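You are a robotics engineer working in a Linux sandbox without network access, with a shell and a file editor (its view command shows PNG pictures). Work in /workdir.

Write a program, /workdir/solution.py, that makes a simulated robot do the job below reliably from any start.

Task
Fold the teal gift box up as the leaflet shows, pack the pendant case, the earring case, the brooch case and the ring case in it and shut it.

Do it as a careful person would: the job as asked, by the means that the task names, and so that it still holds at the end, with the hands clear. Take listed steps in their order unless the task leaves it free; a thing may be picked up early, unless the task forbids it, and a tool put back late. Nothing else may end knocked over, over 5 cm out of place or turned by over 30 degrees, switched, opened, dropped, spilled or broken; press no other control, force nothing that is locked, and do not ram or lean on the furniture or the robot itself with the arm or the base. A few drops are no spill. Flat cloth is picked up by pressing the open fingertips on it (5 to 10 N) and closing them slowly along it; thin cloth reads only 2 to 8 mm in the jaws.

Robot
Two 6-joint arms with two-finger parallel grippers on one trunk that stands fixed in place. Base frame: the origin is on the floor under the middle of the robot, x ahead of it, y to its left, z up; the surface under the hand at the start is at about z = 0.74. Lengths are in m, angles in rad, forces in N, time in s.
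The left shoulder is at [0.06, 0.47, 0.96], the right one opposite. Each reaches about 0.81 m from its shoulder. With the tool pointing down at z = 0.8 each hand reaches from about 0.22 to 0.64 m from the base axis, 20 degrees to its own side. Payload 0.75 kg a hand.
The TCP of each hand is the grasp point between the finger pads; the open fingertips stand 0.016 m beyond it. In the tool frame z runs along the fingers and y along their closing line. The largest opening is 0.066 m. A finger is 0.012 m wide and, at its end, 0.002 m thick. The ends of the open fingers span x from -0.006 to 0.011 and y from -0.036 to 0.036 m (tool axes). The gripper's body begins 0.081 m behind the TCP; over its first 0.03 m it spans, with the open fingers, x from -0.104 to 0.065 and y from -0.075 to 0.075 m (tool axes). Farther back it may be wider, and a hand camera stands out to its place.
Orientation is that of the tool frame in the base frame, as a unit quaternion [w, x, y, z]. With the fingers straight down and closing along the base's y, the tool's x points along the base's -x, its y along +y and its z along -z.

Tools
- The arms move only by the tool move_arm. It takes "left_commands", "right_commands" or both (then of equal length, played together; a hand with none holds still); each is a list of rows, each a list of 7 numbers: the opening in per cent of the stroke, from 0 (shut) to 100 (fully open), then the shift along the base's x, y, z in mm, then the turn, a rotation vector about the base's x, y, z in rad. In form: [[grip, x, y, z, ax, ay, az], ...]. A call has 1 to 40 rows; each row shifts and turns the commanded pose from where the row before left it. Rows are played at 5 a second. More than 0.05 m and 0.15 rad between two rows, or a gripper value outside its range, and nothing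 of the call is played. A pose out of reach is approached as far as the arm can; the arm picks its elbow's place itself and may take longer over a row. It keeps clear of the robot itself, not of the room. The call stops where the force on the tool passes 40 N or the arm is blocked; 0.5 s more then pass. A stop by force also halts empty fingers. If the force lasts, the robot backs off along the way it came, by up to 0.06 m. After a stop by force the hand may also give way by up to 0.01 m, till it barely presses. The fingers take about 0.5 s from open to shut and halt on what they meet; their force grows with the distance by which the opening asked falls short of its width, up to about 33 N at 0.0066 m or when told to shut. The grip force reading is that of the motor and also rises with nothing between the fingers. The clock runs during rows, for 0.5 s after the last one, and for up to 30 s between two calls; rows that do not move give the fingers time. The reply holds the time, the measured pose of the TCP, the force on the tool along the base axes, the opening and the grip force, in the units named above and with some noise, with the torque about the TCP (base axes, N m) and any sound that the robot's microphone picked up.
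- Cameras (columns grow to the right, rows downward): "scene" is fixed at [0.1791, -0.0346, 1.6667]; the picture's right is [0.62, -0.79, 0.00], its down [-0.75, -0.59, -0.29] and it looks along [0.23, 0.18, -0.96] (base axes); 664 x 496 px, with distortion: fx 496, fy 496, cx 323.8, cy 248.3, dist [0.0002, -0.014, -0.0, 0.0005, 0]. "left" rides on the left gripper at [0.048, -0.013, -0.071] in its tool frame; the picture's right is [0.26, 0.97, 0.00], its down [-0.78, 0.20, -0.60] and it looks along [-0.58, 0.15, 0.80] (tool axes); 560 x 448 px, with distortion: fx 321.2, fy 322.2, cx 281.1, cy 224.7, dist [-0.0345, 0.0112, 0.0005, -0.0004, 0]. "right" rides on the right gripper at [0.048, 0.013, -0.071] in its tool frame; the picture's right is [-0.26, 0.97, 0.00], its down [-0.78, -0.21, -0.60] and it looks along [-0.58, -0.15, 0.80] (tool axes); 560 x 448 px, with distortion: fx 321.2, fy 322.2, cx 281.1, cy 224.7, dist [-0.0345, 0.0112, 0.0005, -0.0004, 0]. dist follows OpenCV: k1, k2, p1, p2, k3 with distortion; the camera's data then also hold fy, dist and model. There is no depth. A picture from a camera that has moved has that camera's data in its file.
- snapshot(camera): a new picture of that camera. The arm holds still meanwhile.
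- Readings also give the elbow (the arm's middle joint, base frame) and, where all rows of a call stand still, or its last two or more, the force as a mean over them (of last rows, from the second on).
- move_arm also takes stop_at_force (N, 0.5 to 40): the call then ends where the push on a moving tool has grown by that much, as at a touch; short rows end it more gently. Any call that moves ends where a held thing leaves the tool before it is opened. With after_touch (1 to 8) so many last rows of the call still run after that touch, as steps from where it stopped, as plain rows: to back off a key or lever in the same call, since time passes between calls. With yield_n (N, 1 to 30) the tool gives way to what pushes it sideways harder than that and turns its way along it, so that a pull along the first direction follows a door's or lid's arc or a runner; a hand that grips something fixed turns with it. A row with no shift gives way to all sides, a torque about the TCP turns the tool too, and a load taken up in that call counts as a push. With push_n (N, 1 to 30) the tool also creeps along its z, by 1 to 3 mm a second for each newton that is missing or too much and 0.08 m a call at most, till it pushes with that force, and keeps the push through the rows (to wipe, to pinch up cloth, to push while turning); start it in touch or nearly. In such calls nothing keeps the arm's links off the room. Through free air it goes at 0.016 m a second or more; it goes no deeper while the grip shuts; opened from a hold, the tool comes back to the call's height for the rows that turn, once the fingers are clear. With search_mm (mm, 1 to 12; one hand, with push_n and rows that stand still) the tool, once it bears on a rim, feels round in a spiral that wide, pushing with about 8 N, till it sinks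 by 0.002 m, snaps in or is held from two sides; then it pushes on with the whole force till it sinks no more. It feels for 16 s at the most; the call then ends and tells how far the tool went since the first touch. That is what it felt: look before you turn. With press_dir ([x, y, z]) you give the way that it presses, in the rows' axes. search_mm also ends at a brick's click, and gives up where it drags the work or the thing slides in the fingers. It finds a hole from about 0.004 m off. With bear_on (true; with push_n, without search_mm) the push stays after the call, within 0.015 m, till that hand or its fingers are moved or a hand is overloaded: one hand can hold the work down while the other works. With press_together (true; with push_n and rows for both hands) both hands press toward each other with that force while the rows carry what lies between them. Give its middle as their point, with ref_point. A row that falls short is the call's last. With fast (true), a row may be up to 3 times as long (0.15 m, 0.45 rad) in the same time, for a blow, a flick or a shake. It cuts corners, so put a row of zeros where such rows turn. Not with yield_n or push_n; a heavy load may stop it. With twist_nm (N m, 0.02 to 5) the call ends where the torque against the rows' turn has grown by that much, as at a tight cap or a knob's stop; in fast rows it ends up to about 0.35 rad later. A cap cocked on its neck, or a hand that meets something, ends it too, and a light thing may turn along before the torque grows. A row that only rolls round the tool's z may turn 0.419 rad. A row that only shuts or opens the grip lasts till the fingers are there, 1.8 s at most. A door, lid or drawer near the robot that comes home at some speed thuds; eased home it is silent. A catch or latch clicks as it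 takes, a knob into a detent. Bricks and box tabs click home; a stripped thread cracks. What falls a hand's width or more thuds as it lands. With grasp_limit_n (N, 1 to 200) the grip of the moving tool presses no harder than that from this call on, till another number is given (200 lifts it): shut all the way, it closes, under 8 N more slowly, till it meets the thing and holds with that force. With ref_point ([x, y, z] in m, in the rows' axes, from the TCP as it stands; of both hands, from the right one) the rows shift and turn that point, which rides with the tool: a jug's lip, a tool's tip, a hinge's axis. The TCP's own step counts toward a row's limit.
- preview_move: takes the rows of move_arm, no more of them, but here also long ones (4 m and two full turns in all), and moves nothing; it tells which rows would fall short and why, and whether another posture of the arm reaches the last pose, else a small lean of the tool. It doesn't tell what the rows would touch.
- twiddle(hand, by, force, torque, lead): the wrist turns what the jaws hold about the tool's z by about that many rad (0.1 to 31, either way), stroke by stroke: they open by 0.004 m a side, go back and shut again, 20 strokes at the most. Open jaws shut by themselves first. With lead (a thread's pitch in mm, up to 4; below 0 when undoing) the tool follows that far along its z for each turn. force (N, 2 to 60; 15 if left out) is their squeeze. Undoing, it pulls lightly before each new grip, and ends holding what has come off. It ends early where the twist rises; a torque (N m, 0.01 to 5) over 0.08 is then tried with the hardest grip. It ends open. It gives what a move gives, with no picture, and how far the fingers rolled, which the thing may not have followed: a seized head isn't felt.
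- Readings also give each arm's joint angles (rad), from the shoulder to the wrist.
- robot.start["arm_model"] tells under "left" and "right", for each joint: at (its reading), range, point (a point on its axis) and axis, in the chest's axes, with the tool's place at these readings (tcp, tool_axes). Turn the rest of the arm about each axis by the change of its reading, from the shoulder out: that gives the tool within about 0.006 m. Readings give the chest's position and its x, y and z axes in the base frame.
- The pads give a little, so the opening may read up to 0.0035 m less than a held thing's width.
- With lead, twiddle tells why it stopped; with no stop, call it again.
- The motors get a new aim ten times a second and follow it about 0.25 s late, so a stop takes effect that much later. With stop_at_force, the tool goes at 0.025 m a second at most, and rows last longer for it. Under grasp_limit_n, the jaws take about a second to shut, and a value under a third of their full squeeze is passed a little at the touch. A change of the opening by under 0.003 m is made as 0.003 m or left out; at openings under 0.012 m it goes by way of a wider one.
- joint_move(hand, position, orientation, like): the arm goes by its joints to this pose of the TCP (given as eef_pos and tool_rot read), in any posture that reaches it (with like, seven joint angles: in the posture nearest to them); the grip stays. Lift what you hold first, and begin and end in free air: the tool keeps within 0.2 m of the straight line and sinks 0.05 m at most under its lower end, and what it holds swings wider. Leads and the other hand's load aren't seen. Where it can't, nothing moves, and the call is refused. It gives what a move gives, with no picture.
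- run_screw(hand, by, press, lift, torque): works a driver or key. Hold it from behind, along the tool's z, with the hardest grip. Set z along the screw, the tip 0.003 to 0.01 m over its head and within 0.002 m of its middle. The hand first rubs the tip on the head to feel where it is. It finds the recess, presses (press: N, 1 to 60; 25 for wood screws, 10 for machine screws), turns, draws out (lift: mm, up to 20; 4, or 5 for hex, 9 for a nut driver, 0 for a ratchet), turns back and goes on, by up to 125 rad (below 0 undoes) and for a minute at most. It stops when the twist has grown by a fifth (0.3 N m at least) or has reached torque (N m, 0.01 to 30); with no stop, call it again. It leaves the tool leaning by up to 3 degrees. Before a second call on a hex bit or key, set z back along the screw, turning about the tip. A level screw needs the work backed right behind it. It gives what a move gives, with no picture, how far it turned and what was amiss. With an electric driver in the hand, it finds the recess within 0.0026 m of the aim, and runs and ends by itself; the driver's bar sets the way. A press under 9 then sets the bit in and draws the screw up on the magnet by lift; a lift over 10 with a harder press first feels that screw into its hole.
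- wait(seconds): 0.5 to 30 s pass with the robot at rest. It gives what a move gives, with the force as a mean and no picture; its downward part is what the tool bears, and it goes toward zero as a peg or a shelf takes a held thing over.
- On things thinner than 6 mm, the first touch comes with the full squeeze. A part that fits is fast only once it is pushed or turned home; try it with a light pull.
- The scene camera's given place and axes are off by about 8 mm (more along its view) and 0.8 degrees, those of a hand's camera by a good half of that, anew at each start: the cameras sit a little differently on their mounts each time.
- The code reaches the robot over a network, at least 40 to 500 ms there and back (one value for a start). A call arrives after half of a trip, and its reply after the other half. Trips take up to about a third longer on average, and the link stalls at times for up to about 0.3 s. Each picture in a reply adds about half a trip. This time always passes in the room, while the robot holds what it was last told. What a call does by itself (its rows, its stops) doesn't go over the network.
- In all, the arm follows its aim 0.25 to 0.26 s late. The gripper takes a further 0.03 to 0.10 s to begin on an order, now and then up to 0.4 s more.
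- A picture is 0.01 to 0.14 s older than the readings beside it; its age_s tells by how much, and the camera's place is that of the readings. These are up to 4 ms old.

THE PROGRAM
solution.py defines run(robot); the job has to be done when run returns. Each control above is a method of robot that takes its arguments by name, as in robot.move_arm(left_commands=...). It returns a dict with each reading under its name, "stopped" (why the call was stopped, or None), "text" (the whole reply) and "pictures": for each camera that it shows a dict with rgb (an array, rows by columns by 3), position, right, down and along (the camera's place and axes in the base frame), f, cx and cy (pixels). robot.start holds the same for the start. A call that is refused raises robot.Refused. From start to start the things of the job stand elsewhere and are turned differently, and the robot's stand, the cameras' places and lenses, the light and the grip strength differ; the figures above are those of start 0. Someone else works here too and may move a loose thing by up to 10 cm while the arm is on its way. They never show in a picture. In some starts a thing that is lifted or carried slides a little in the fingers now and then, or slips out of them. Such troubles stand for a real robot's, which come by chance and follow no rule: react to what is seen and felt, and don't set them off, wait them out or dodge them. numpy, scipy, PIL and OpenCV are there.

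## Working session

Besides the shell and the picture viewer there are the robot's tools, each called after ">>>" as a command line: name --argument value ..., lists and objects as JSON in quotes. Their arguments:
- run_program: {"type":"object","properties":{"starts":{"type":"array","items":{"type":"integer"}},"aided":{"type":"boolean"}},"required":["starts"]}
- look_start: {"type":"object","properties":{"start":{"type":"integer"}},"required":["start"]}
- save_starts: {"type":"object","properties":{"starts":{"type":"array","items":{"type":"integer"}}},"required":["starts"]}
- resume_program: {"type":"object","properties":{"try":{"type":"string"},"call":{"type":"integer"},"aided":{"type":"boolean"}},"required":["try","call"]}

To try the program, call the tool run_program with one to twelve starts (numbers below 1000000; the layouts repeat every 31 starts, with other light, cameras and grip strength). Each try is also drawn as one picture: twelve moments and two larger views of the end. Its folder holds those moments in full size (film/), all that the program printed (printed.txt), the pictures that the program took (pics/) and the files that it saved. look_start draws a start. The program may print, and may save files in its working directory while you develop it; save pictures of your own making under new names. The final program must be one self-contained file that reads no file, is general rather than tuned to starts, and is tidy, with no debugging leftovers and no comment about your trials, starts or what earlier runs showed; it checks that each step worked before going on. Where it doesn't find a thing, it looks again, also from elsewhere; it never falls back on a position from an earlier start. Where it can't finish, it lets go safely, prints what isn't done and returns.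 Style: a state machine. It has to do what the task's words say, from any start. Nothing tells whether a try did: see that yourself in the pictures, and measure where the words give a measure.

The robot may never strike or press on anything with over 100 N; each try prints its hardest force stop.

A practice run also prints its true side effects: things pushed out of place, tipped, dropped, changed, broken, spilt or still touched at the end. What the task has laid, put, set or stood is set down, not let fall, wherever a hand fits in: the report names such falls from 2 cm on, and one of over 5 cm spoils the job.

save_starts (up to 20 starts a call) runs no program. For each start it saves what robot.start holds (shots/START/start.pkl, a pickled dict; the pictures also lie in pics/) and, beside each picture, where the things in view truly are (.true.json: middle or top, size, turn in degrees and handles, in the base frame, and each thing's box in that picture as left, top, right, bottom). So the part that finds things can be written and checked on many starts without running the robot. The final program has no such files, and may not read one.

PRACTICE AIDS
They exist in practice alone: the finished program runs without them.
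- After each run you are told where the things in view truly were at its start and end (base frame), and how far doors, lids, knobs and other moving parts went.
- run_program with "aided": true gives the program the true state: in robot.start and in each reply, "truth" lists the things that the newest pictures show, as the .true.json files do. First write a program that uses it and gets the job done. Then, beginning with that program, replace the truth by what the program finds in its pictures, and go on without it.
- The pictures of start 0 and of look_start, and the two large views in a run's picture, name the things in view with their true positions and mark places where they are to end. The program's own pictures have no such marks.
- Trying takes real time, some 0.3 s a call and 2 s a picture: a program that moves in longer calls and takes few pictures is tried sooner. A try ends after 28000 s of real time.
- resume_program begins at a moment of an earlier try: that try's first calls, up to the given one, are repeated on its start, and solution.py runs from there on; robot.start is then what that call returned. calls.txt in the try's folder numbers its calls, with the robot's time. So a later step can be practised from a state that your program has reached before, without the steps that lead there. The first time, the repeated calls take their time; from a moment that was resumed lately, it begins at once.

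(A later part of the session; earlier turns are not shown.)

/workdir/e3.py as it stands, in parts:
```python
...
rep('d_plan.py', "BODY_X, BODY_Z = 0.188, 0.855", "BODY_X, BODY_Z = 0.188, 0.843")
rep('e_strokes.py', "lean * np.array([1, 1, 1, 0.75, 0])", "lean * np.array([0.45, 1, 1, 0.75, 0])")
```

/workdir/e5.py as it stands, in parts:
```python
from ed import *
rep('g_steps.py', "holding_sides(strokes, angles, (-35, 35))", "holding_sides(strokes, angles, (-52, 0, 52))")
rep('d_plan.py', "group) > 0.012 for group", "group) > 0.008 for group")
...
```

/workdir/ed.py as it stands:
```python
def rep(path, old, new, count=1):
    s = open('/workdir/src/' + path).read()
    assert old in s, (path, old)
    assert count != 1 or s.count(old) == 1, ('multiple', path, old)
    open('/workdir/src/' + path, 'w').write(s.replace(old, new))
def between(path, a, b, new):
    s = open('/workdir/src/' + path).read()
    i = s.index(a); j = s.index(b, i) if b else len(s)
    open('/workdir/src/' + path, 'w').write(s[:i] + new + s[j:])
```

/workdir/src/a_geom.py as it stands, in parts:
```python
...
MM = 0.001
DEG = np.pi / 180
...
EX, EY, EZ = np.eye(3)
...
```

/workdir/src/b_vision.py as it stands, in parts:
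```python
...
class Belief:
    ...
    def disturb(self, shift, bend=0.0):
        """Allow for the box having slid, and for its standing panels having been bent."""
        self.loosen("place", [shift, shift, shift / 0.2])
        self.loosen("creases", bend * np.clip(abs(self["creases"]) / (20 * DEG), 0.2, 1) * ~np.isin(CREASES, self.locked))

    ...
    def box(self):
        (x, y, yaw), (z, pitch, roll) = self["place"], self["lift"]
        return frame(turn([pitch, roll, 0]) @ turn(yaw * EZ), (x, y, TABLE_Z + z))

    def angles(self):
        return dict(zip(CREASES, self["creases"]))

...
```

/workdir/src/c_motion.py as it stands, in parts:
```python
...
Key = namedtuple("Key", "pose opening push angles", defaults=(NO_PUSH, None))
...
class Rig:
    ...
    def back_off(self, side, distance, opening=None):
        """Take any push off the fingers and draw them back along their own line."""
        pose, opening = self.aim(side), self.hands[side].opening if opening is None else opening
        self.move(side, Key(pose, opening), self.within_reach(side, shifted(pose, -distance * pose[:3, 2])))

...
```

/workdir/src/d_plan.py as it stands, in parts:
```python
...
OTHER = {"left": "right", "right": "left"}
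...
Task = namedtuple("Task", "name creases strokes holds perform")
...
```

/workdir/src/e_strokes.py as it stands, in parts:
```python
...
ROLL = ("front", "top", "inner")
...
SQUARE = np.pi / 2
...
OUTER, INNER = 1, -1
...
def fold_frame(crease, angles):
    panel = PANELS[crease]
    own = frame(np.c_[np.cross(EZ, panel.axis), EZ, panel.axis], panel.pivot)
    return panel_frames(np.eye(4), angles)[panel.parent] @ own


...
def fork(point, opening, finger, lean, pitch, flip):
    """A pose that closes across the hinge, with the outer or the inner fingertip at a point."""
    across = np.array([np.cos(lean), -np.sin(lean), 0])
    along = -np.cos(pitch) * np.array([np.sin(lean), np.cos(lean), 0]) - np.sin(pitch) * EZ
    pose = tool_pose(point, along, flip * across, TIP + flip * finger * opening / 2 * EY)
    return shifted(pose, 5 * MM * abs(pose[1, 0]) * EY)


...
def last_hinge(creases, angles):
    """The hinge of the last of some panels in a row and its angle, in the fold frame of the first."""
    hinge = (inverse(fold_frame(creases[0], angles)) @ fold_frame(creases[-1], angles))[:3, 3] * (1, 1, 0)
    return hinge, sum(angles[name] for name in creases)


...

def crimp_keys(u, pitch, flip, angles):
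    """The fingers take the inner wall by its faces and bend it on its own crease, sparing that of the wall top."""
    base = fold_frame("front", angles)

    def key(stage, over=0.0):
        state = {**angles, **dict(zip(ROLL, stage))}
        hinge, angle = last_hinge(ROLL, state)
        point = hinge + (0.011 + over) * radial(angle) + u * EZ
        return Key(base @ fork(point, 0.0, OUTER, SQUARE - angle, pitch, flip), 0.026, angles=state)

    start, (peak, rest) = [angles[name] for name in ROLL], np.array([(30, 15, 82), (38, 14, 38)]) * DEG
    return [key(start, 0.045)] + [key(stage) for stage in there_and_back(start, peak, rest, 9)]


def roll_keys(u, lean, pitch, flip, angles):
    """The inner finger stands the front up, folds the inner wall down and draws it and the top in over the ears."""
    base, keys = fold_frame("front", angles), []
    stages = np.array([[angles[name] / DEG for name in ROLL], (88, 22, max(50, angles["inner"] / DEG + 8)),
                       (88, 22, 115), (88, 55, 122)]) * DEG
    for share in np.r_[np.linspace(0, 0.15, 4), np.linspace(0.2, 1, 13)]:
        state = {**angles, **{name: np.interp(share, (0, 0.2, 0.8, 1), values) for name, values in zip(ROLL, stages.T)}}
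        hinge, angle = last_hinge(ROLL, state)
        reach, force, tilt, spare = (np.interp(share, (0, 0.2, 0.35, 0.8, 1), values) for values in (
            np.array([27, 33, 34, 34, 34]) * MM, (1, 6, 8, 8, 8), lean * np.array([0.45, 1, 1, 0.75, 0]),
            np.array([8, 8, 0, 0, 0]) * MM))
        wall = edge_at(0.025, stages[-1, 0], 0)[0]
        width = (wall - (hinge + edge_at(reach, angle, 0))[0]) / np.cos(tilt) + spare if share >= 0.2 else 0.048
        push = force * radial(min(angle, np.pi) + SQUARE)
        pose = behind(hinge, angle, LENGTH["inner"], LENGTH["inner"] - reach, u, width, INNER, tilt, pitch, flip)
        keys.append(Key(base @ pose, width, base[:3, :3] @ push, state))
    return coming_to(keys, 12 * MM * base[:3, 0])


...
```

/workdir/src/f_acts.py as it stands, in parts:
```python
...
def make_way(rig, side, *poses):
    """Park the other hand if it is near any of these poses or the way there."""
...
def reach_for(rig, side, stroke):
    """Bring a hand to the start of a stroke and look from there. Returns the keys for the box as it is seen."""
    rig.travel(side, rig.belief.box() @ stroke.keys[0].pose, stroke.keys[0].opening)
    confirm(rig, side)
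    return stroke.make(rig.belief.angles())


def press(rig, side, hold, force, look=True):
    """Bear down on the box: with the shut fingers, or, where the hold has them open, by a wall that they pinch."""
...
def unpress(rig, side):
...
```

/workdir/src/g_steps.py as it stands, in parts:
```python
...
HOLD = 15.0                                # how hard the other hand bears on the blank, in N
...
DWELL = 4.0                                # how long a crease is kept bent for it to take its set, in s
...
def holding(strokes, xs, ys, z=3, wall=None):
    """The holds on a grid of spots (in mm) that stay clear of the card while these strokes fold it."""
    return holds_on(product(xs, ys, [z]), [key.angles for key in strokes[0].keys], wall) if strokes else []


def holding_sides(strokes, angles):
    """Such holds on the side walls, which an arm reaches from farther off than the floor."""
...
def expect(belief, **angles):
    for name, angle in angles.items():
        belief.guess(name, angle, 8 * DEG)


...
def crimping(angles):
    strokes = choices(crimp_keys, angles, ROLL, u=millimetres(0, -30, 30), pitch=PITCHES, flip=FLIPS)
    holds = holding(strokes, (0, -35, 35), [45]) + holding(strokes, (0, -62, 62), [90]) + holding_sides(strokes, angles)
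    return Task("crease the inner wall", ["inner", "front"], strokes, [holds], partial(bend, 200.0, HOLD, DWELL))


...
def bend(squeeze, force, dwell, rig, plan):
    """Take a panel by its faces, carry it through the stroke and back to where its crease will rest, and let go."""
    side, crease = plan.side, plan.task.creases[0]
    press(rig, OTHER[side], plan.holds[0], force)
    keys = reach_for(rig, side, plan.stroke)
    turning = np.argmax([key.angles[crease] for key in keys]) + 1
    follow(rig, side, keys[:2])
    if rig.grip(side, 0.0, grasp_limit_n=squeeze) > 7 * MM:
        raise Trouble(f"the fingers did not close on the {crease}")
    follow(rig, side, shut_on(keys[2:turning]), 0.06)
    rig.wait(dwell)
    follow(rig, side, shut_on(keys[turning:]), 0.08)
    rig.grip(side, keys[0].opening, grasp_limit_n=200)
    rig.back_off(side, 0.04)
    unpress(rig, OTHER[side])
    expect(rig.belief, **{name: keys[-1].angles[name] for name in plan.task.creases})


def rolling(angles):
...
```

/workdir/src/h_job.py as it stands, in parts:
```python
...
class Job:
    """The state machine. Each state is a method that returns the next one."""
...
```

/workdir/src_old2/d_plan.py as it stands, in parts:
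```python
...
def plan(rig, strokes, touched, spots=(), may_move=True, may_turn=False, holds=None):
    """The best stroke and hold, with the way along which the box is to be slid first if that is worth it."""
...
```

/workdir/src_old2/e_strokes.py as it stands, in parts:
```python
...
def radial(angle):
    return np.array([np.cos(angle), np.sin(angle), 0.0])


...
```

```bash
cd /workdir && W=200 ./L 250 345 '077_start16'
```

```text
250 f [1, 5, 8] l [39 38 3] miss [-0.7 -1.7 0.4] F [-1 -1 17] w 0.0 | y-6 t0 fr 0 top 13? in -1? Ls 82 Rs 83 LF 84 RF 85
252 look r ok 42/44 0.99 B 320 177 y-6.6 | y-6 t0 fr 0 top 13 in -1 Ls 82 Rs 83 LF 84 RF 85 OFF [('top', 5, '13'), ('in', 8, '-1')]
253 f [1, 5, 8] r [ -29 -142 16] miss [1. 0.5 0.4] F [-2 -5 2] w 29.6 | y-7 t0 fr 0 top 13 in -1 Ls 82 Rs 83 LF 84 RF 85
257 h [80, 12, 15] r [-32 -56 81] miss [-2. -2.9 -0.3] F [ -3 -11 0] w 29.9 | y-7 t0 fr 75 top 25 in 5 Ls 82 Rs 82 LF 86 RF 87
259 h [31, 12, 15] r [ -32 -110 51] miss [-1.6 -0.9 -1.7] F [ 3 7 -3] w 29.6 | y-7 t0 fr 42 top 16 in 2 Ls 82 Rs 82 LF 87 RF 85
264 look r ok 160/183 0.93 B 318 174 y-6.7 fr 91 in 110 ['fr 99(0,12) in 111(1,16)'] | y-7 t0 fr 42 top 16 in 1 Ls 82 Rs 82? LF 87 RF 85 OFF [('fr', 91, '42'), ('top', 79, '16'), ('in', 110, '1')]
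267 look l ok 135/161 0.98 B 319 175 y-6.6 fr 39 in 21 ['fr 36(0,10) in 21(5,86)'] | y-7 t0 fr 42? top 16? in 1? Ls 82 Rs 82 LF 87 RF 85 
269 look r ok 136/178 0.94 B 319 175 y-6.6 fr 44 in 126 ['fr 51(2,0) in 126(0,13)'] | y-7 t0 fr 42? top 16 in 1 Ls 82 Rs 82 LF 87? RF 85 OFF [('top', 81, '16'), ('in', 126, '1')]
272 look l ok 152/161 0.99 B 319 175 y-6.6 fr 43 in 17 ['fr 42(2,0) in 18(4,81)'] | y-7 t0 fr 42 top 16 in 1 Ls 82 Rs 82 LF 87 RF 85 OFF [('top', 7, '16'), ('in', 17, '1')]
272 PLAN 2s crease the inner wall left 0.16 [0.0, 0.0, -1.0] [([99, 53, 42], [-0.049, 0.698, 0.0, -1.0])] 8 [348.9 100.4 -86.6]
274 look s ok 169/213 0.83 B 319 175 y-6.7 | y-7 t0 fr 42? top 16? in 1? Ls 82 Rs 82? LF 87? RF 85? 
274 PLAN 2s crease the inner wall left 0.16 [0.0, 0.0, -1.0] [([99, 53, 42], [-0.049, 0.698, 0.0, -1.0])] 8 [348.9 100.4 -86.7]
276 look l ok 74/76 0.99 B 319 176 y-6.7 | y-7 t0 fr 42 top 16 in 1 Ls 82 Rs 82 LF 87 RF 85 OFF [('top', 7, '16'), ('in', 19, '1')]
277 f [38, 7, 19] l [-86 -2 23] miss [ 0.7 -1.6 1.9] F [ 2 -1 3] w 29.9 | y-7 t0 fr 42 top 16 in 1 Ls 82 Rs 82 LF 87 RF 85
278 grip 15 l [-86 -1 22] miss [ 0.6 -0.9 0.3] F [0 0 4] w 2.0 | y-7 t0 fr 42 top 16 in 1 Ls 90 Rs 82 LF 87 RF 85
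280 grip 200 l [24 17 23] miss [0.3 3.5 0. ] F [ 0 -1 0] w 30.3 | y-86 t0 fr 41 top 16 in 1 Ls 82 Rs 82 LF 86 RF 85
283 look l ok 190/231 0.98 B 350 103 y-86.0 | y-86 t0 fr 41 top 16 in 1 Ls 82 Rs 82 LF 86 RF 85 OFF [('top', 7, '16'), ('in', 18, '1')]
283 PLAN 2s crease the inner wall left 0.27 [0.0, 0.0, -1.0] [([98, 53, 42], [-0.049, 0.698, 0.0, -1.0])] 1 [364.7 103.3 -86. ]
285 look s ok 246/294 0.91 B 350 103 y-86.0 | y-86 t0 fr 41? top 16 in 1 Ls 82 Rs 82? LF 86 RF 85? OFF [('top', 4, '16'), ('in', 21, '1')]
285 PLAN 2s crease the inner wall left 0.27 [0.0, 0.0, -1.0] [([98, 53, 42], [-0.049, 0.698, 0.0, -1.0])] 1 [364.7 103.4 -86. ]
287 look l ok 75/76 0.99 B 350 103 y-86.0 | y-86 t0 fr 41 top 16 in 1 Ls 82 Rs 82 LF 86 RF 85 OFF [('top', 4, '16'), ('in', 21, '1')]
288 f [39, 4, 21] l [-84 0 23] miss [ 2.1 -0.1 1.4] F [0 0 2] w 29.9 | y-86 t0 fr 41 top 16 in 1 Ls 82 Rs 82 LF 86 RF 85
289 grip 15 l [-85 -1 21] miss [ 1.5 -0.6 -0.7] F [2 1 7] w 2.0 | y-85 t0 fr 41 top 16 in 1 Ls 89 Rs 82 LF 86 RF 85
291 grip 200 l [-89 13 21] miss [-3.3 -1.2 -1.3] F [-1 0 1] w 30.3 | y-86 t0 fr 41 top 16 in 1 Ls 82 Rs 82 LF 86 RF 85
294 look l ok 197/230 0.98 B 362 106 y-86.3 | y-86 t0 fr 41 top 16 in 1 Ls 82 Rs 82 LF 86 RF 85 OFF [('top', 4, '16'), ('in', 20, '1')]
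294 PLAN 1s crease the inner wall left 0.29 [0.0, 0.0, -1.0] [([98, 53, 42], [-0.049, 0.698, 0.0, -1.0])] 
297 look r ok 176/179 0.97 B 362 108 y-86.5 | y-86 t0 fr 41 top 16 in 1? Ls 82? Rs 82 LF 86? RF 85 OFF [('top', 4, '16')]
303 f [39, 4, 20] r [89 50 30] miss [1.2 1.4 0.4] F [ 3 -3 2] w 28.6 | y-86 t0 fr 41 top 16 in 1? Ls 82? Rs 82 LF 86? RF 85
304 grip 18 r [89 50 28] miss [ 0.9 1.4 -1.2] F [ 3 -4 2] w 2.0 | T 362 124 748 y-87 t1 fr 41 top 16 in 1? Ls 82? Rs 52 LF 86? RF 85
305 f [39, 4, 20] r [91 50 23] miss [ 2.4 0.7 -6.7] F [ 2 -1 11] w 2.0 | y-86 t0 fr 41 top 16 in 1? Ls 82? Rs 50 LF 86? RF 85
306 bear 15.0 r [91 50 22] miss [ 2.8 0.9 -7.2] F [ 1 -1 12] w 2.0 | y-86 t1 fr 41 top 16 in 1? Ls 82? Rs 49 LF 86? RF 85
 ! 307 move_arm ["left hand out of reach, approached as far as the arm can: row 16 (row 16: the arm would meet the robot's body; short by 0.011 m and 0.0 rad)"]
308 TROUBLE the left arm was stopped on its way: out of reach
312 grip 200 l [ -5 -129 90] miss [ 0.1 -0.1 0.3] F [-1 0 0] w 52.0 | y-86 t1 fr 41 top 16 in 1 Ls 82? Rs 48 LF 86 RF 85
315 grip 200 r [91 51 24] miss [-0.3 0.9 1.6] F [-1 0 0] w 28.9 | y-86 t0 fr 41 top 16 in 1 Ls 82? Rs 66 LF 86? RF 85
318 look s ok 253/287 0.89 B 361 120 y-86.0 | y-86 t0 fr 41 top 16 in 1 Ls 82 Rs 66? LF 86 RF 85? OFF [('top', 6, '16'), ('in', 13, '1')]
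320 look l ok 218/228 0.94 B 361 119 y-86.1 in 11 fr 42 ['in 9(11,0) fr 42(13,0)'] | y-86 t0 fr 41 top 16 in 1 Ls 82 Rs 66? LF 86 RF 85 OFF [('top', 6, '16'), ('in', 11, '1')]
320 PLAN 2s crease the inner wall left 0.17 [0.0, 0.0, -1.0] [([108, 53, 39], [-0.049, 0.698, 0.0, -1.0])] 3 [405.7 164.2 -96.1]
322 look s ok 249/287 0.88 B 361 119 y-86.0 | y-86 t0 fr 41 top 16 in 1 Ls 82 Rs 66? LF 86 RF 85? OFF [('top', 8, '16'), ('in', 10, '1')]
322 PLAN 2s crease the inner wall left 0.17 [0.0, 0.0, -1.0] [([108, 53, 39], [-0.049, 0.698, 0.0, -1.0])] 3 [405.7 164.4 -96. ]
324 look l ok 75/76 0.99 B 361 119 y-86.2 | y-86 t0 fr 41 top 16 in 1 Ls 82 Rs 66? LF 86 RF 85 OFF [('top', 9, '16'), ('in', 10, '1')]
325 f [41, 9, 10] l [-84 1 22] miss [2.2 0.9 0.3] F [0 1 2] w 29.9 | y-86 t0 fr 41 top 16 in 1 Ls 82 Rs 66? LF 86 RF 85
326 grip 15 l [-84 0 20] miss [ 2. 0.4 -1.6] F [1 2 7] w 2.0 | y-86 t0 fr 41 top 16 in 1 Ls 90 Rs 66? LF 86 RF 85
328 grip 200 l [-129 60 21] miss [-1.8 -1.9 -1.2] F [-3 -5 2] w 30.3 | y-96 t0 fr 41 top 16 in 1 Ls 82 Rs 66? LF 86 RF 85
331 look l ok 112/119 0.99 B 404 165 y-96.4 | y-96 t0 fr 41 top 16 in 1 Ls 82 Rs 66 LF 86 RF 85 OFF [('top', 6, '16'), ('in', 14, '1')]
331 PLAN 1s crease the inner wall left 0.22 [0.0, 0.0, -1.0] [([108, 53, 39], [-0.049, 0.698, 0.0, -1.0])] 
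334 look r ok 153/157 0.97 B 403 167 y-96.4 | y-96 t0 fr 41 top 16 in 1? Ls 82? Rs 66 LF 86? RF 85 OFF [('top', 6, '16')]
340 f [41, 6, 14] r [96 53 34] miss [-1.8 4.4 7. ] F [ 5 -5 3] w 28.9 | y-96 t0 fr 41 top 16 in 1? Ls 82? Rs 66 LF 86? RF 85
341 grip 18 r [96 55 33] miss [-2.4 5.9 6.4] F [ 5 -3 1] w 2.0 | T 403 179 745 y-96 t0 fr 41 top 16 in 1? Ls 82? Rs 52 LF 86? RF 85
342 f [41, 6, 14] r [98 55 26] miss [ 0.2 6.2 -0.7] F [ 3 -1 9] w 2.0 | y-96 t0 fr 41 top 15 in 1? Ls 82? Rs 48 LF 86? RF 85
343 bear 15.0 r [100 55 23] miss [ 2. 6.5 -4.1] F [ 4 0 13] w 2.7 | T 403 180 744 y-95 t1 fr 41 top 15 in 1? Ls 82? Rs 42 LF 86? RF 85
345 look l FAIL 110/214 0.94 B 403 167 y-96.4 | T 403 180 744 y-95 t2 fr 41 top 15 in 1 Ls 82? Rs 36 LF 86 RF 85 OFF [('Rs', 67, '36'), ('top', 6, '15'), ('in', 14, '1')]
END 1010 {'fold the right back ear in': 4, 'crease the inner wall': 3, 'fold the inner wall down': 2, 'lift the left wing': 2, 'fold the left wing up': 3, 'fold the flap up': 2, 'pack the pendant case
```

```bash
cd /workdir && grep -n "crease the inner" runs/077_start*/log.txt | cut -c1-220
```

```text
runs/077_start10/log.txt:165:255 PLAN 2s crease the inner wall left 0.09 [0.0, 0.0, -1.0] [([98, 53, 42], [-0.049, 0.698, 0.0, -1.0])] 9 [408.1 133.6 -99.6]
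runs/077_start10/log.txt:167:257 PLAN 2s crease the inner wall left 0.09 [0.0, 0.0, -1.0] [([98, 53, 42], [-0.049, 0.698, 0.0, -1.0])] 9 [407.9 133.8 -99.7]
runs/077_start10/log.txt:174:266 PLAN 1s crease the inner wall left 0.25 [0.0, 0.0, -1.0] [([98, 53, 42], [-0.049, 0.698, 0.0, -1.0])]  
runs/077_start10/log.txt:188:293 PLAN 1s crease the inner wall left 0.16 [0.0, 0.0, -1.0] [([109, 53, 39], [-0.049, 0.698, 0.0, -1.0])]  
runs/077_start10/log.txt:278:END 443 {'crease the inner wall': 2, 'fold the inner wall down': 2} ['the box is not to be seen', 'the left hand was stopped: stopped in row 14 (left hand): the force on the tool passed its l
runs/077_start11/log.txt:161:245 PLAN 2s crease the inner wall left 0.15 [0.0, 0.0, -1.0] [([100, 53, 42], [-0.049, 0.698, 0.0, -1.0])] 6 [404.2 130.2 -93.8]
runs/077_start11/log.txt:163:247 PLAN 2s crease the inner wall left 0.15 [0.0, 0.0, -1.0] [([100, 53, 42], [-0.049, 0.698, 0.0, -1.0])] 6 [404.2 130.2 -93.8]
runs/077_start11/log.txt:170:256 PLAN 1s crease the inner wall left 0.25 [0.0, 0.0, -1.0] [([99, 53, 42], [-0.049, 0.698, 0.0, -1.0])]  
runs/077_start11/log.txt:186:286 PLAN 2s crease the inner wall left 0.17 [0.0, 0.0, 1.0] [([58, 94, 19], [0.384, 1.571, 1.571])] 9 [ 327.6  188.  -183.3]
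runs/077_start11/log.txt:188:288 PLAN 2s crease the inner wall left 0.17 [0.0, 0.0, 1.0] [([58, 94, 19], [0.384, 1.571, 1.571])] 9 [ 327.5  188.  -183.3]
runs/077_start11/log.txt:195:297 PLAN 1s crease the inner wall left 0.34 [0.0, 0.0, 1.0] [([58, 94, 19], [0.384, 1.571, 1.571])]  
runs/077_start11/log.txt:311:END 471 {'crease the inner wall': 2, 'fold the inner wall down': 5} ['the left hand was stopped: out of reach', 'the left hand was stopped: stopped in row 16 (left hand): the force on the too
runs/077_start13/log.txt:230:371 PLAN 1s crease the inner wall left 0.27 [0.0, 0.0, 1.0] [([102, 2, 43], [0.0, 0.349, -0.384, 1.0])]  
runs/077_start16/log.txt:175:272 PLAN 2s crease the inner wall left 0.16 [0.0, 0.0, -1.0] [([99, 53, 42], [-0.049, 0.698, 0.0, -1.0])] 8 [348.9 100.4 -86.6]
runs/077_start16/log.txt:177:274 PLAN 2s crease the inner wall left 0.16 [0.0, 0.0, -1.0] [([99, 53, 42], [-0.049, 0.698, 0.0, -1.0])] 8 [348.9 100.4 -86.7]
runs/077_start16/log.txt:184:283 PLAN 2s crease the inner wall left 0.27 [0.0, 0.0, -1.0] [([98, 53, 42], [-0.049, 0.698, 0.0, -1.0])] 1 [364.7 103.3 -86. ]
runs/077_start16/log.txt:186:285 PLAN 2s crease the inner wall left 0.27 [0.0, 0.0, -1.0] [([98, 53, 42], [-0.049, 0.698, 0.0, -1.0])] 1 [364.7 103.4 -86. ]
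runs/077_start16/log.txt:193:294 PLAN 1s crease the inner wall left 0.29 [0.0, 0.0, -1.0] [([98, 53, 42], [-0.049, 0.698, 0.0, -1.0])]  
runs/077_start16/log.txt:206:320 PLAN 2s crease the inner wall left 0.17 [0.0, 0.0, -1.0] [([108, 53, 39], [-0.049, 0.698, 0.0, -1.0])] 3 [405.7 164.2 -96.1]
runs/077_start16/log.txt:208:322 PLAN 2s crease the inner wall left 0.17 [0.0, 0.0, -1.0] [([108, 53, 39], [-0.049, 0.698, 0.0, -1.0])] 3 [405.7 164.4 -96. ]
runs/077_start16/log.txt:215:331 PLAN 1s crease the inner wall left 0.22 [0.0, 0.0, -1.0] [([108, 53, 39], [-0.049, 0.698, 0.0, -1.0])]  
runs/077_start16/log.txt:229:358 PLAN 2s crease the inner wall left 0.11 [0.0, 0.0, 1.0] [([63, 100, 16], [0.75, 1.047, 1.571])] 7 [ 388.4  268.4 -165.3]
runs/077_start16/log.txt:231:360 PLAN 2s crease the inner wall left 0.11 [0.0, 0.0, 1.0] [([63, 100, 16], [0.75, 1.047, 1.571])] 7 [ 388.4  268.5 -165.3]
runs/077_start16/log.txt:238:369 PLAN 1s crease the inner wall left 0.23 [0.0, 0.0, 1.0] [([63, 100, 16], [0.75, 1.047, 1.571])]  
runs/077_start16/log.txt:635:END 1010 {'fold the right back ear in': 4, 'crease the inner wall': 3, 'fold the inner wall down': 2, 'lift the left wing': 2, 'fold the left wing up': 3, 'fold the flap up': 2, 'pack the pen
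runs/077_start17/log.txt:218:347 PLAN 3s crease the inner wall left 0.01 [0.0, 0.0, 1.0] [([62, 94, 21], [0.75, 1.571, 3.142])] 15 [ 318.9  248.6 -176.8]
runs/077_start17/log.txt:220:349 PLAN 3s crease the inner wall left 0.01 [0.0, 0.0, 1.0] [([62, 94, 21], [0.75, 1.571, 3.142])] 15 [ 318.8  248.4 -176.8]
runs/077_start17/log.txt:227:358 PLAN 1s crease the inner wall left 0.28 [0.0, 0.0, 1.0] [([62, 94, 21], [0.75, 1.571, 3.142])]  
runs/077_start19/log.txt:217:332 PLAN 3s crease the inner wall left 0.05 [0.0, 0.0, -1.0] [([95, 53, 42], [-0.049, 0.698, 0.0, -1.0])] 9 [364.6 170.5 -90.1]
runs/077_start19/log.txt:219:334 PLAN 2s crease the inner wall left 0.03 [0.0, 0.0, -1.0] [([95, 53, 42], [-0.049, 0.698, 0.0, -1.0])] 9 [364.5 185.5 -90.1]
runs/077_start19/log.txt:226:343 PLAN 1s crease the inner wall left 0.19 [0.0, 0.0, -1.0] [([95, 53, 42], [-0.049, 0.698, 0.0, -1.0])]  
runs/077_start19/log.txt:240:370 PLAN 1s crease the inner wall left 0.11 [0.0, 0.0, -1.0] [([107, 53, 40], [-0.049, 0.698, 0.0, -1.0])]  
runs/077_start19/log.txt:394:END 617 {'fold the right side up': 3, 'lift the inner': 2, 'crease the inner wall': 2, 'fold the inner wall down': 5} ['the box has moved', 'the box is not to be seen', 'no hand finds a way t
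runs/077_start20/log.txt:152:233 PLAN 2s crease the inner wall left 0.12 [0.0, 0.0, -1.0] [([98, 53, 42], [-0.049, 0.698, 0.0, -1.0])] 6 [406.9 129.9 -91.9]
runs/077_start20/log.txt:154:235 PLAN 2s crease the inner wall left 0.12 [0.0, 0.0, -1.0] [([98, 53, 42], [-0.049, 0.698, 0.0, -1.0])] 6 [406.9 129.9 -91.9]
runs/077_start20/log.txt:161:244 PLAN 1s crease the inner wall left 0.22 [0.0, 0.0, -1.0] [([97, 53, 42], [-0.049, 0.698, 0.0, -1.0])]  
runs/077_start20/log.txt:175:271 PLAN 1s crease the inner wall left 0.16 [0.0, 0.0, -1.0] [([105, 53, 41], [-0.049, 0.698, 0.0, -1.0])]  
runs/077_start20/log.txt:260:END 412 {'crease the inner wall': 2, 'fold the inner wall down': 2} ['the box is not to be seen', 'the fingers missed the wall', 'the right arm was stopped on its way: stopped in row 38 (righ
runs/077_start21/log.txt:207:324 PLAN 2s crease the inner wall right 0.16 [0.0, 0.0, -1.0] [([3, 94, 18], [0.384, 1.047, 0.0])] 9 [336.7 -48.7   2.9]
runs/077_start21/log.txt:209:326 PLAN 2s crease the inner wall right 0.16 [0.0, 0.0, -1.0] [([3, 94, 18], [0.384, 1.047, 0.0])] 9 [336.6 -48.6   2.9]
runs/077_start21/log.txt:216:335 PLAN 1s crease the inner wall right 0.32 [0.0, 0.0, -1.0] [([3, 94, 18], [0.384, 1.047, 0.0])]  
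runs/077_start22/log.txt:202:295 PLAN 3s crease the inner wall left -0.01 [0.0, 0.0, -1.0] [([102, 53, 41], [-0.049, 0.698, 0.0, -1.0])] 11 [401.  179.7 -91.5]
runs/077_start22/log.txt:204:297 PLAN 3s crease the inner wall left -0.01 [0.0, 0.0, -1.0] [([102, 53, 41], [-0.049, 0.698, 0.0, -1.0])] 11 [401.1 179.8 -91.4]
runs/077_start22/log.txt:211:306 PLAN 1s crease the inner wall left 0.19 [0.0, 0.0, -1.0] [([101, 53, 41], [-0.049, 0.698, 0.0, -1.0])]  
runs/077_start22/log.txt:224:332 PLAN 1s crease the inner wall left 0.09 [0.0, 0.0, -1.0] [([110, 45, 38], [-0.049, 0.698, 0.0, 1.0])]  
runs/077_start22/log.txt:238:356 PLAN 3s crease the inner wall left 0.02 [0.03, -0.262, -1.0] [([111, 29, 38], [-0.025, 0.698, 0.0, -1.0])]  
runs/077_start22/log.txt:277:END 423 {'crease the inner wall': 3} ['the box is not to be seen', 'the box is not to be seen', 'no hand finds a way to fold the inner wall down', 'no hand finds a way to fold the inner wall 
runs/077_start23/log.txt:176:287 PLAN 1s crease the inner wall left 0.23 [0.0, 0.524, 1.0] [([66, 94, 19], [0.384, 0.0, 1.571])]  
runs/077_start24/log.txt:187:283 PLAN 1s crease the inner wall left 0.16 [0.0, 0.262, -1.0] [([100, -59, 41], [0.049, 0.698, 0.384, 1.0])]  
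runs/077_start24/log.txt:201:309 PLAN 1s crease the inner wall left 0.19 [0.0, 0.262, -1.0] [([111, -27, 40], [0.025, 0.698, 0.384, -1.0])]  
runs/077_start24/log.txt:530:END 828 {'crease the inner wall': 2, 'fold the inner wall down': 2, 'fold the flap up': 2, 'pack the brooch case': 3} ['the box is not to be seen', 'the fingers missed the wall', 'the box is 
```

```bash
cd /workdir && W=150 ./L 369 398 '077_start16' | sed -E 's/Ls 8.*//' ; echo; W=150 ./L 370 400 '077_start19'| sed -E 's/Ls 8.*//'; echo;  W=150 ./L 297 322 '077_start11'| sed -E 's/Ls 8.*//'; echo; W=150 ./L 335 360 '077_start21'| sed -E 's/Ls 8.*//'
```

```text
369 look l ok 101/111 0.99 B 386 269 y-164.9 | y-165 t0 fr 41 top 15 in 1 
369 PLAN 1s crease the inner wall left 0.23 [0.0, 0.0, 1.0] [([63, 100, 16], [0.75, 1.047, 1.571])] 
372 look r ok 141/160 0.97 B 387 271 y-164.9 | y-165 t0 fr 41? top 15 in 1 
375 f [40, 8, 12] r [59 88 3] miss [-1.9 -1.1 -1.1] F [ 1 1 10] w 0.0 | y-165 t0 fr 41? top 15 in 1 
377 bear 15.0 r [59 88 3] miss [-2.1 -1.2 -1.3] F [ 3 2 15] w 0.0 | y-165 t0 fr 41? top 15 in 1 
379 look l ok 87/93 0.98 B 386 271 y-164.9 | y-165 t0 fr 41 top 15 in 1 
380 f [41, 6, 13] l [ -2 -107 42] miss [-1.6 -0.2 -0.5] F [0 0 2] w 25.8 | y-165 t0 fr 41 top 15 in 1 
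381 grip 200.0 l [ -1 -107 40] miss [-1.2 0.2 -1.8] F [2 1 2] w 2.0 | y-165 t0 fr 37 top 18 in 4 
382 f [30, 15, 82] l [ 1 -95 33] miss [ 0.8 4.1 -2. ] F [4 0 4] w 2.0 | y-164 t0 fr 23 top 83 in 18 
384 f [38, 14, 38] l [ -3 -99 44] miss [-2.7 2.9 1.1] F [-2 4 -4] w 2.0 | y-165 t1 fr 34 top 47 in 8 
385 grip 200 l [ -4 -100 44] miss [-4.3 2.7 1.8] F [-4 1 -2] w 25.8 | y-165 t0 fr 34 top 47 in 7 
390 look l ok 163/165 0.99 B 386 270 y-165.0 in 36 fr 38 ['in 36(26,0) fr 39(25,0)'] | y-165 t0 fr 34 top 47 in 7 
390 PLAN 6s fold the inner wall down right -0.02 [-0.03, 0.559, -0.262, 1.0] [([-93, 10, 41], [0.0, 0.0, 0.384, 1.0]), ([-77, -53, 56], [0.96, -2.618,
392 look s ok 108/123 0.94 B 386 270 y-164.9 | y-165 t0 fr 34 top 47 in 7 
392 PLAN 6s fold the inner wall down right -0.02 [-0.03, 0.559, -0.262, 1.0] [([-93, 10, 41], [0.0, 0.0, 0.384, 1.0]), ([-77, -53, 56], [0.96, -2.618,
394 look l ok 74/75 0.99 B 386 270 y-164.9 | y-165 t0 fr 34 top 47 in 7 
395 f [38, 18, 35] l [-87 0 20] miss [-0.3 0.3 -1.8] F [-1 0 2] w 29.9 | y-165 t0 fr 34 top 47 in 7 
396 grip 15 l [-86 0 17] miss [ 0.7 -0. -4.1] F [ 1 -1 5] w 2.0 | y-165 t0 fr 34 top 47 in 7 
398 grip 200 l [26 77 25] miss [-1.4 2.9 2.1] F [-4 4 -3] w 30.3 | y-95 t0 fr 34 top 47 in 7 
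END 1010 {'fold the right back ear in': 4, 'crease the inner wall': 3, 'fold the inner wall down': 2, 'lift the left wing': 2, 'fold the left wing up'

370 look l ok 247/265 0.95 B 358 211 y-89.1 in 19 fr 40 ['in 24(19,15) fr 36(33,0)'] | y-89 t0 fr 42 top 18 in 1 
370 PLAN 1s crease the inner wall left 0.11 [0.0, 0.0, -1.0] [([107, 53, 40], [-0.049, 0.698, 0.0, -1.0])] 
372 look r ok 154/161 0.96 B 358 209 y-89.0 | y-89 t0 fr 42? top 18? in 1 
378 f [40, 8, 19] r [94 50 30] miss [-2.2 1.4 2.6] F [ 8 -7 1] w 29.0 | y-89 t0 fr 42 top 18? in 1? 
379 grip 18 r [94 53 30] miss [-3. 3.9 2.3] F [ 5 -3 2] w 2.1 | T 360 226 752 y-88 t4 fr 42? top 18? in 1 
380 f [40, 8, 19] r [95 52 24] miss [-1.7 3.3 -3.2] F [ 4 -1 11] w 2.2 | T 359 226 743 y-88 t1 fr 42? top 18? in 1 
381 bear 15.0 r [95 52 23] miss [-1.3 3.3 -4.3] F [ 0 3 16] w 2.4 | T 359 226 743 y-88 t1 fr 42? top 18? in 1 
383 look l FAIL 66/133 0.95 B 358 209 y-89.0 | T 359 226 743 y-88 t1 fr 42 top 18 in 1 
384 look s ok 26/27 1.00 B 355 214 y-87.7 | T 359 226 743 y-88 t1 fr 42 top 18 in 1 
385 f [40, 8, 19] l [ -3 -107 43] miss [-3.1 -1.1 0.4] F [-3 -1 3] w 26.0 | T 359 227 743 y-88 t1 fr 42 top 18 in 1 
386 grip 200.0 l [ -3 -106 43] miss [-2.6 -0.4 0.3] F [-3 -3 4] w 1.8 | y-88 t0 fr 37 top 23 in 7 
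387 f [30, 15, 82] l [ 1 -94 37] miss [0.7 5.3 2. ] F [-3 1 5] w 2.0 | y-87 t0 fr 28 top 82 in 14 
389 f [38, 14, 38] l [ -1 -102 45] miss [-0.6 0.3 2.6] F [ 5 5 -3] w 1.8 | y-87 t1 fr 35 top 51 in 3 
390 grip 200 l [ 0 -103 45] miss [-0.3 -0.2 2.5] F [ 2 2 -3] w 25.8 | y-87 t0 fr 35 top 47 in 1 
393 grip 200 r [100 52 23] miss [-3.6 2.8 -4.3] F [-1 0 -1] w 28.6 | y-88 t0 fr 35 top 47 in 1 
396 look l ok 165/187 0.97 B 356 227 y-88.3 in 35 fr 40 ['in 36(7,0) fr 36(37,0)', 'in 36(5,0) fr 36(33,0)'] | y-88 t0 fr 35 top 47 in 1 
399 look r ok 231/254 0.95 B 356 227 y-88.4 in 35 fr 39 ['in 36(1,0) fr 36(19,0)'] | y-88 t0 fr 35 top 47 in 1 
END 617 {'fold the right side up': 3, 'lift the inner': 2, 'crease the inner wall': 2, 'fold the inner wall down': 5} ['the box has moved', 'the box i

297 look l ok 83/92 0.99 B 327 186 y-182.9 | y177 t0 fr 40 top 13 in 1 
297 PLAN 1s crease the inner wall left 0.34 [0.0, 0.0, 1.0] [([58, 94, 19], [0.384, 1.571, 1.571])] 
300 look r ok 124/134 0.99 B 327 187 y-182.7 | y177 t0 fr 40? top 13? in 1 
303 f [40, 0, 19] r [63 85 3] miss [ 0.6 -3.1 -0.4] F [-1 -1 15] w 0.0 | y177 t0 fr 40? top 13? in 1 
305 look l ok 44/52 0.98 B 329 188 y-183.2 | y177 t0 fr 40 top 13 in 1 
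306 f [41, -5, 23] l [ 2 -109 40] miss [ 1.6 -0.6 -1.1] F [ 4 -1 2] w 26.0 | y177 t0 fr 40 top 13 in 1 
307 grip 200.0 l [ 1 -108 40] miss [ 1.1 0.4 -1.1] F [ 5 -2 4] w 2.2 | y177 t0 fr 35 top 16 in 5 
308 f [30, 15, 82] l [ 1 -98 37] miss [0.8 1.9 2.1] F [ 4 -2 5] w 2.2 | y177 t0 fr 30 top 32 in 63 
310 f [38, 14, 38] l [ 0 -102 42] miss [ 0.4 0.6 -0.6] F [-5 3 -3] w 1.9 | y177 t0 fr 35 top 17 in 38 
311 grip 200 l [ 0 -102 42] miss [ 0.5 0.6 -0.5] F [-1 0 0] w 26.0 | y177 t0 fr 35 top 16 in 35 
316 look l ok 153/164 0.98 B 326 185 y-182.4 in 38 fr 35 ['in 36(28,0) fr 36(28,0)'] | y177 t0 fr 35 top 16 in 35 
316 PLAN 9s fold the inner wall down right -0.01 [-0.03, 0.559, -0.262, 1.0] [([-94, 10, 40], [0.0, 0.0, 0.384, 1.0]), ([-80, -57, 56], [0.96, -2.356,
318 look s FAIL 0/0 0.00 B 326 185 y-182.4 | y177 t0 fr 35 top 16 in 35 
318 PLAN 9s fold the inner wall down right -0.01 [-0.03, 0.559, -0.262, 1.0] [([-94, 10, 40], [0.0, 0.0, 0.384, 1.0]), ([-80, -57, 56], [0.96, -2.356,
320 look l ok 76/77 0.98 B 326 183 y-182.7 | y177 t0 fr 35 top 16? in 35? 
321 f [35, 14, 38] l [-85 0 21] miss [ 1.3 -0.4 -0.8] F [-1 0 2] w 30.1 | y177 t0 fr 35 top 16? in 35? 
322 grip 15 l [-84 0 19] miss [ 2.4 -0.1 -2.5] F [0 0 8] w 2.2 | y178 t0 fr 35 top 16? in 35? 
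END 471 {'crease the inner wall': 2, 'fold the inner wall down': 5} ['the left hand was stopped: out of reach', 'the left hand was stopped: stopped in

335 look l ok 224/240 0.99 B 336 -46 y2.7 | y3 t0 fr 38 top 11 in 1? 
335 PLAN 1s crease the inner wall right 0.32 [0.0, 0.0, -1.0] [([3, 94, 18], [0.384, 1.047, 0.0])] 
337 look l ok 61/65 0.99 B 337 -45 y2.6 | y3 t0 fr 38? top 11? in 1? 
340 f [37, 13, 3] l [-3 88 6] miss [-0.2 2.5 0.7] F [ 0 0 14] w 0.0 | y3 t0 fr 38? top 11? in 1? 
342 look r ok 76/89 0.97 B 337 -46 y2.4 | y3 t0 fr 38 top 11 in 1 
343 f [37, 12, 4] r [ 0 -109 41] miss [0.5 0.9 1.8] F [-4 -3 3] w 26.0 | y3 t0 fr 38 top 11 in 1 
344 grip 200.0 r [ 1 -109 41] miss [0.8 1. 1.5] F [-4 -4 3] w 1.8 | y3 t0 fr 39 top 11 in 1 
345 f [30, 15, 82] r [ 1 -97 39] miss [1. 2.5 3.7] F [-2 -5 5] w 1.9 | y3 t0 fr 33 top 30 in 62 
347 f [38, 14, 38] r [ 1 -102 45] miss [0.8 0.7 2.3] F [ 4 5 -1] w 1.8 | y3 t1 fr 38 top 15 in 36 
348 grip 200 r [ 1 -102 45] miss [ 1.1 -0.1 2.6] F [ 3 3 -2] w 25.8 | y3 t0 fr 38 top 14 in 34 
353 look r ok 194/207 0.97 B 336 -46 y2.2 in 36 fr 37 ['in 36(25,0) fr 36(34,0)'] | y3 t0 fr 38 top 14 in 34 
353 PLAN 5s fold the inner wall down right 0.16 [0.0, 0.559, -0.262, -1.0] [([-91, 10, 41], [0.0, 0.0, 0.384, 1.0]), ([-70, -56, 62], [0.785, -2.618, 
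355 look s ok 207/249 0.95 B 336 -46 y2.3 | y3 t0 fr 38 top 14 in 34 
355 PLAN 6s fold the inner wall down right 0.16 [0.0, 0.559, -0.262, -1.0] [([-91, 10, 41], [0.0, 0.0, 0.384, 1.0]), ([-70, -56, 62], [0.785, -2.618, 
357 look l ok 118/118 0.98 B 336 -46 y2.6 | y3 t0 fr 38 top 14 in 34 
358 f [37, 15, 36] l [-86 33 22] miss [0.6 3.4 0.2] F [ 1 -1 3] w 30.0 | y3 t0 fr 38 top 14 in 34 
359 grip 15 l [-86 34 20] miss [ 0.4 4.3 -1.9] F [0 2 6] w 2.2 | y3 t0 fr 38 top 14 in 34 Ls 91 Rs 84? LF 88 RF 86?
END 686 {'fold the left side up': 2, 'fold the right side up': 2, 'lift the inner': 2, 'fold the inner wall down': 2, 'pack the pendant case': 5} ['th
```

```bash
cd /workdir && cat ed.py mk.sh x0.py && python3 - <<'E'
from ed import *
between('e_strokes.py','def crimp_keys','def roll_keys','''def crimp_keys(u, pitch, flip, angles):
    """The fingers take the inner wall by its faces and bend it, its foot pressed on the table to spare the wall top."""
    base = fold_frame("front", angles)

    def key(stage, over=0.0):
        state = {**angles, **dict(zip(ROLL, stage))}
        hinge, angle = last_hinge(ROLL, state)
        point = hinge + (0.011 + over) * radial(angle) + u * EZ
        return Key(base @ fork(point, 0.0, OUTER, SQUARE - angle, pitch, flip), 0.026, -stage[3] * EZ, state)

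    stages = np.array([[angles[name] / DEG for name in ROLL] + [0], (12, 18, 26, 6), (0, 12, 42, 22), (0, 12, 92, 22),
                       (0, 12, 75, 6), (36, 12, 42, 0)]) * (DEG, DEG, DEG, 1)
    return [key(stages[0], 0.045)] + [key(stage) for a, b in zip(stages, stages[1:])
                                      for stage in np.linspace(a, b, 4)[:-1]] + [key(stages[-1])]


''')
rep('g_steps.py','''    holds = holding(strokes, (0, -35, 35), [45]) + holding(strokes, (0, -62, 62), [90]) + holding_sides(strokes, angles)
    return Task("crease the inner wall", ["inner", "front"], strokes, [holds], partial(bend, 200.0, HOLD, DWELL))''',
'''    return Task("crease the inner wall", ["inner", "front"], strokes, [], partial(bend, 200.0, 0.0, DWELL))''')
rep('g_steps.py','''    press(rig, OTHER[side], plan.holds[0], force)
    keys = reach_for(rig, side, plan.stroke)
    turning''','''    if plan.holds:
        press(rig, OTHER[side], plan.holds[0], force)
    else:
        make_way(rig, side, rig.belief.box() @ plan.stroke.poses[0])
    keys = reach_for(rig, side, plan.stroke)
    turning''')
rep('g_steps.py','''    rig.back_off(side, 0.04)
    unpress(rig, OTHER[side])
    expect(rig.belief, **{name: keys[-1]''','''    rig.back_off(side, 0.04)
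    if plan.holds:
        unpress(rig, OTHER[side])
    rig.belief.disturb(3 * MM)
    expect(rig.belief, **{name: keys[-1]''')
E
cat > x1.py <<'E'
Job.SETBACKS=3; Job.TRIES=3
RESUME='/workdir/runs/077_start16/ck_369.pkl'
SPLIT=('crease',)
STOP=lambda job: 'crease' not in job.plan.task.name
E
./mk.sh x1.py; ls runs/077_start16/ck_*; cat runs/077_start16/calls.txt | sed -n 369,371p | cut -c1-150
```

```text
def rep(path, old, new, count=1):
    s = open('/workdir/src/' + path).read()
    assert old in s, (path, old)
    assert count != 1 or s.count(old) == 1, ('multiple', path, old)
    open('/workdir/src/' + path, 'w').write(s.replace(old, new))
def between(path, a, b, new):
    s = open('/workdir/src/' + path).read()
    i = s.index(a); j = s.index(b, i) if b else len(s)
    open('/workdir/src/' + path, 'w').write(s[:i] + new + s[j:])
#!/bin/bash
cd /workdir; cat src/[a-z]_*.py dev.py "$@" > solution.py; python3 -m py_compile solution.py
Job.SETBACKS=7; Job.TRIES=4
runs/077_start16/ck_113.pkl
runs/077_start16/ck_132.pkl
runs/077_start16/ck_157.pkl
runs/077_start16/ck_168.pkl
runs/077_start16/ck_194.pkl
runs/077_start16/ck_205.pkl
runs/077_start16/ck_224.pkl
runs/077_start16/ck_245.pkl
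runs/077_start16/ck_27.pkl
runs/077_start16/ck_272.pkl
runs/077_start16/ck_283.pkl
runs/077_start16/ck_294.pkl
runs/077_start16/ck_320.pkl
runs/077_start16/ck_331.pkl
runs/077_start16/ck_358.pkl
runs/077_start16/ck_369.pkl
runs/077_start16/ck_390.pkl
runs/077_start16/ck_401.pkl
runs/077_start16/ck_45.pkl
runs/077_start16/ck_458.pkl
runs/077_start16/ck_509.pkl
runs/077_start16/ck_523.pkl
runs/077_start16/ck_549.pkl
runs/077_start16/ck_570.pkl
runs/077_start16/ck_593.pkl
runs/077_start16/ck_616.pkl
runs/077_start16/ck_632.pkl
runs/077_start16/ck_64.pkl
runs/077_start16/ck_651.pkl
runs/077_start16/ck_672.pkl
runs/077_start16/ck_692.pkl
runs/077_start16/ck_703.pkl
runs/077_start16/ck_714.pkl
runs/077_start16/ck_731.pkl
runs/077_start16/ck_750.pkl
runs/077_start16/ck_766.pkl
runs/077_start16/ck_790.pkl
runs/077_start16/ck_812.pkl
runs/077_start16/ck_82.pkl
runs/077_start16/ck_854.pkl
runs/077_start16/ck_877.pkl
runs/077_start16/ck_909.pkl
runs/077_start16/ck_927.pkl
runs/077_start16/ck_93.pkl
runs/077_start16/ck_954.pkl
runs/077_start16/ck_966.pkl
runs/077_start16/ck_993.pkl
369 902.3 s snapshot
370 906.4 s move_arm
371 912.8 s move_arm
```

>>> resume_program --try "077_start16" --call 369 --aided true

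```text
start 16: the program ran to its end; ended at 997 s after 39 calls; force stops 0; side effects: none; picture: runs/078_start16/film.png
truly, at the start (base frame, m): teal gift box middle [0.366, 0.123, 0.741], turned -77.0 degrees; pendant case middle [0.332, -0.084, 0.752], turned -79.0 degrees; teal gift box inside top [0.367, 0.123, 0.743], turned -77.0 degrees; earring case middle [0.342, -0.165, 0.752], turned -89.0 degrees; brooch case middle [0.412, -0.074, 0.752], turned -86.0 degrees; ring case middle [0.421, -0.155, 0.752], turned -75.0 degrees; order tray middle [0.377, -0.119, 0.744], turned -83.0 degrees; teal gift box front wall middle [0.281, 0.104, 0.741], turned to -0.0 degrees (shut 90.0, open 0.0); teal gift box right side middle [0.389, 0.019, 0.741], turned to 0.0 degrees (shut 90.0, open 0.0); teal gift box wall top middle [0.258, 0.099, 0.741], turned to -0.0 degrees (shut 90.0, open 0.0); teal gift box right front ear middle [0.303, 0.0, 0.741], turned to -0.0 degrees (shut 90.0, open 0.0); teal gift box inner wall middle [0.236, 0.093, 0.741], turned to 0.0 degrees (shut 90.0, open 0.0); teal gift box back wall middle [0.45, 0.142, 0.741], turned to -0.0 degrees (shut 90.0, open 0.0); polishing cloth middle [0.458, -0.397, 0.756], its own corners [[0.374, -0.363, 0.741], [0.354, -0.445, 0.742], [0.524, -0.395, 0.741], [0.495, -0.272, 0.741]], 32% lying open; teal gift box right back ear middle [0.473, 0.038, 0.741], turned to 0.0 degrees (shut 90.0, open 0.0); teal gift box left side middle [0.342, 0.227, 0.741], turned to 0.0 degrees (shut 90.0, open 0.0)
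truly, at the end (base frame, m): teal gift box middle [0.373, 0.115, 0.742], turned -94.0 degrees; pendant case middle [0.34, -0.093, 0.752], turned -84.0 degrees; teal gift box inside top [0.375, 0.115, 0.743], turned -94.0 degrees; earring case middle [0.342, -0.175, 0.752], turned -94.0 degrees; brooch case middle [0.42, -0.09, 0.752], turned -91.0 degrees; ring case middle [0.422, -0.172, 0.752], turned -80.0 degrees; teal gift box inner wall middle [0.268, 0.121, 0.787], turned to 46.9 degrees (shut 90.0, open 0.0); teal gift box wall top middle [0.27, 0.121, 0.765], turned to 13.5 degrees (shut 90.0, open 0.0); teal gift box front wall middle [0.289, 0.12, 0.752], turned to 31.5 degrees (shut 90.0, open 0.0); teal gift box left front ear middle [0.312, 0.183, 0.765], turned to 86.2 degrees (shut 90.0, open 0.0); teal gift box right front ear middle [0.302, 0.038, 0.773], turned to 84.4 degrees (shut 90.0, open 0.0); teal gift box left side middle [0.379, 0.204, 0.762], turned to 82.4 degrees (shut 90.0, open 0.0); teal gift box right side middle [0.367, 0.015, 0.757], turned to 49.4 degrees (shut 90.0, open 0.0); teal gift box left back ear middle [0.441, 0.177, 0.764], turned to 87.5 degrees (shut 90.0, open 0.0); polishing cloth middle [0.458, -0.397, 0.756], its own corners [[0.374, -0.363, 0.741], [0.354, -0.445, 0.742], [0.524, -0.395, 0.741], [0.495, -0.272, 0.741]], 32% lying open; teal gift box right back ear middle [0.434, 0.029, 0.771], turned to 81.8 degrees (shut 90.0, open 0.0)
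truly, parts that move: teal gift box front wall turns from 90 (shut) to 0 (open) degrees: -0 at the start, -0.1 to 76.3 on the way, 31.5 at the end; teal gift box right side turns from 90 (shut) to 0 (open) degrees: 0 at the start, 0 to 142.7 on the way, 49.4 at the end; teal gift box wall top turns from 90 (shut) to 0 (open) degrees: -0 at the start, -0.3 to 34.8 on the way, 13.5 at the end; teal gift box right front ear turns from 90 (shut) to 0 (open) degrees: -0 at the start, -18.7 to 146 on the way, 84.4 at the end; teal gift box inner wall turns from 90 (shut) to 0 (open) degrees: 0 at the start, -1 to 102.3 on the way, 46.9 at the end; teal gift box back wall turns from 90 (shut) to 0 (open) degrees: -0 at the start, -1 to 2.7 on the way, -0.2 at the end; teal gift box right back ear turns from 90 (shut) to 0 (open) degrees: 0 at the start, -18.7 to 149.4 on the way, 81.8 at the end; teal gift box left side turns from 90 (shut) to 0 (open) degrees: 0 at the start, 0 to 141.9 on the way, 82.4 at the end
```

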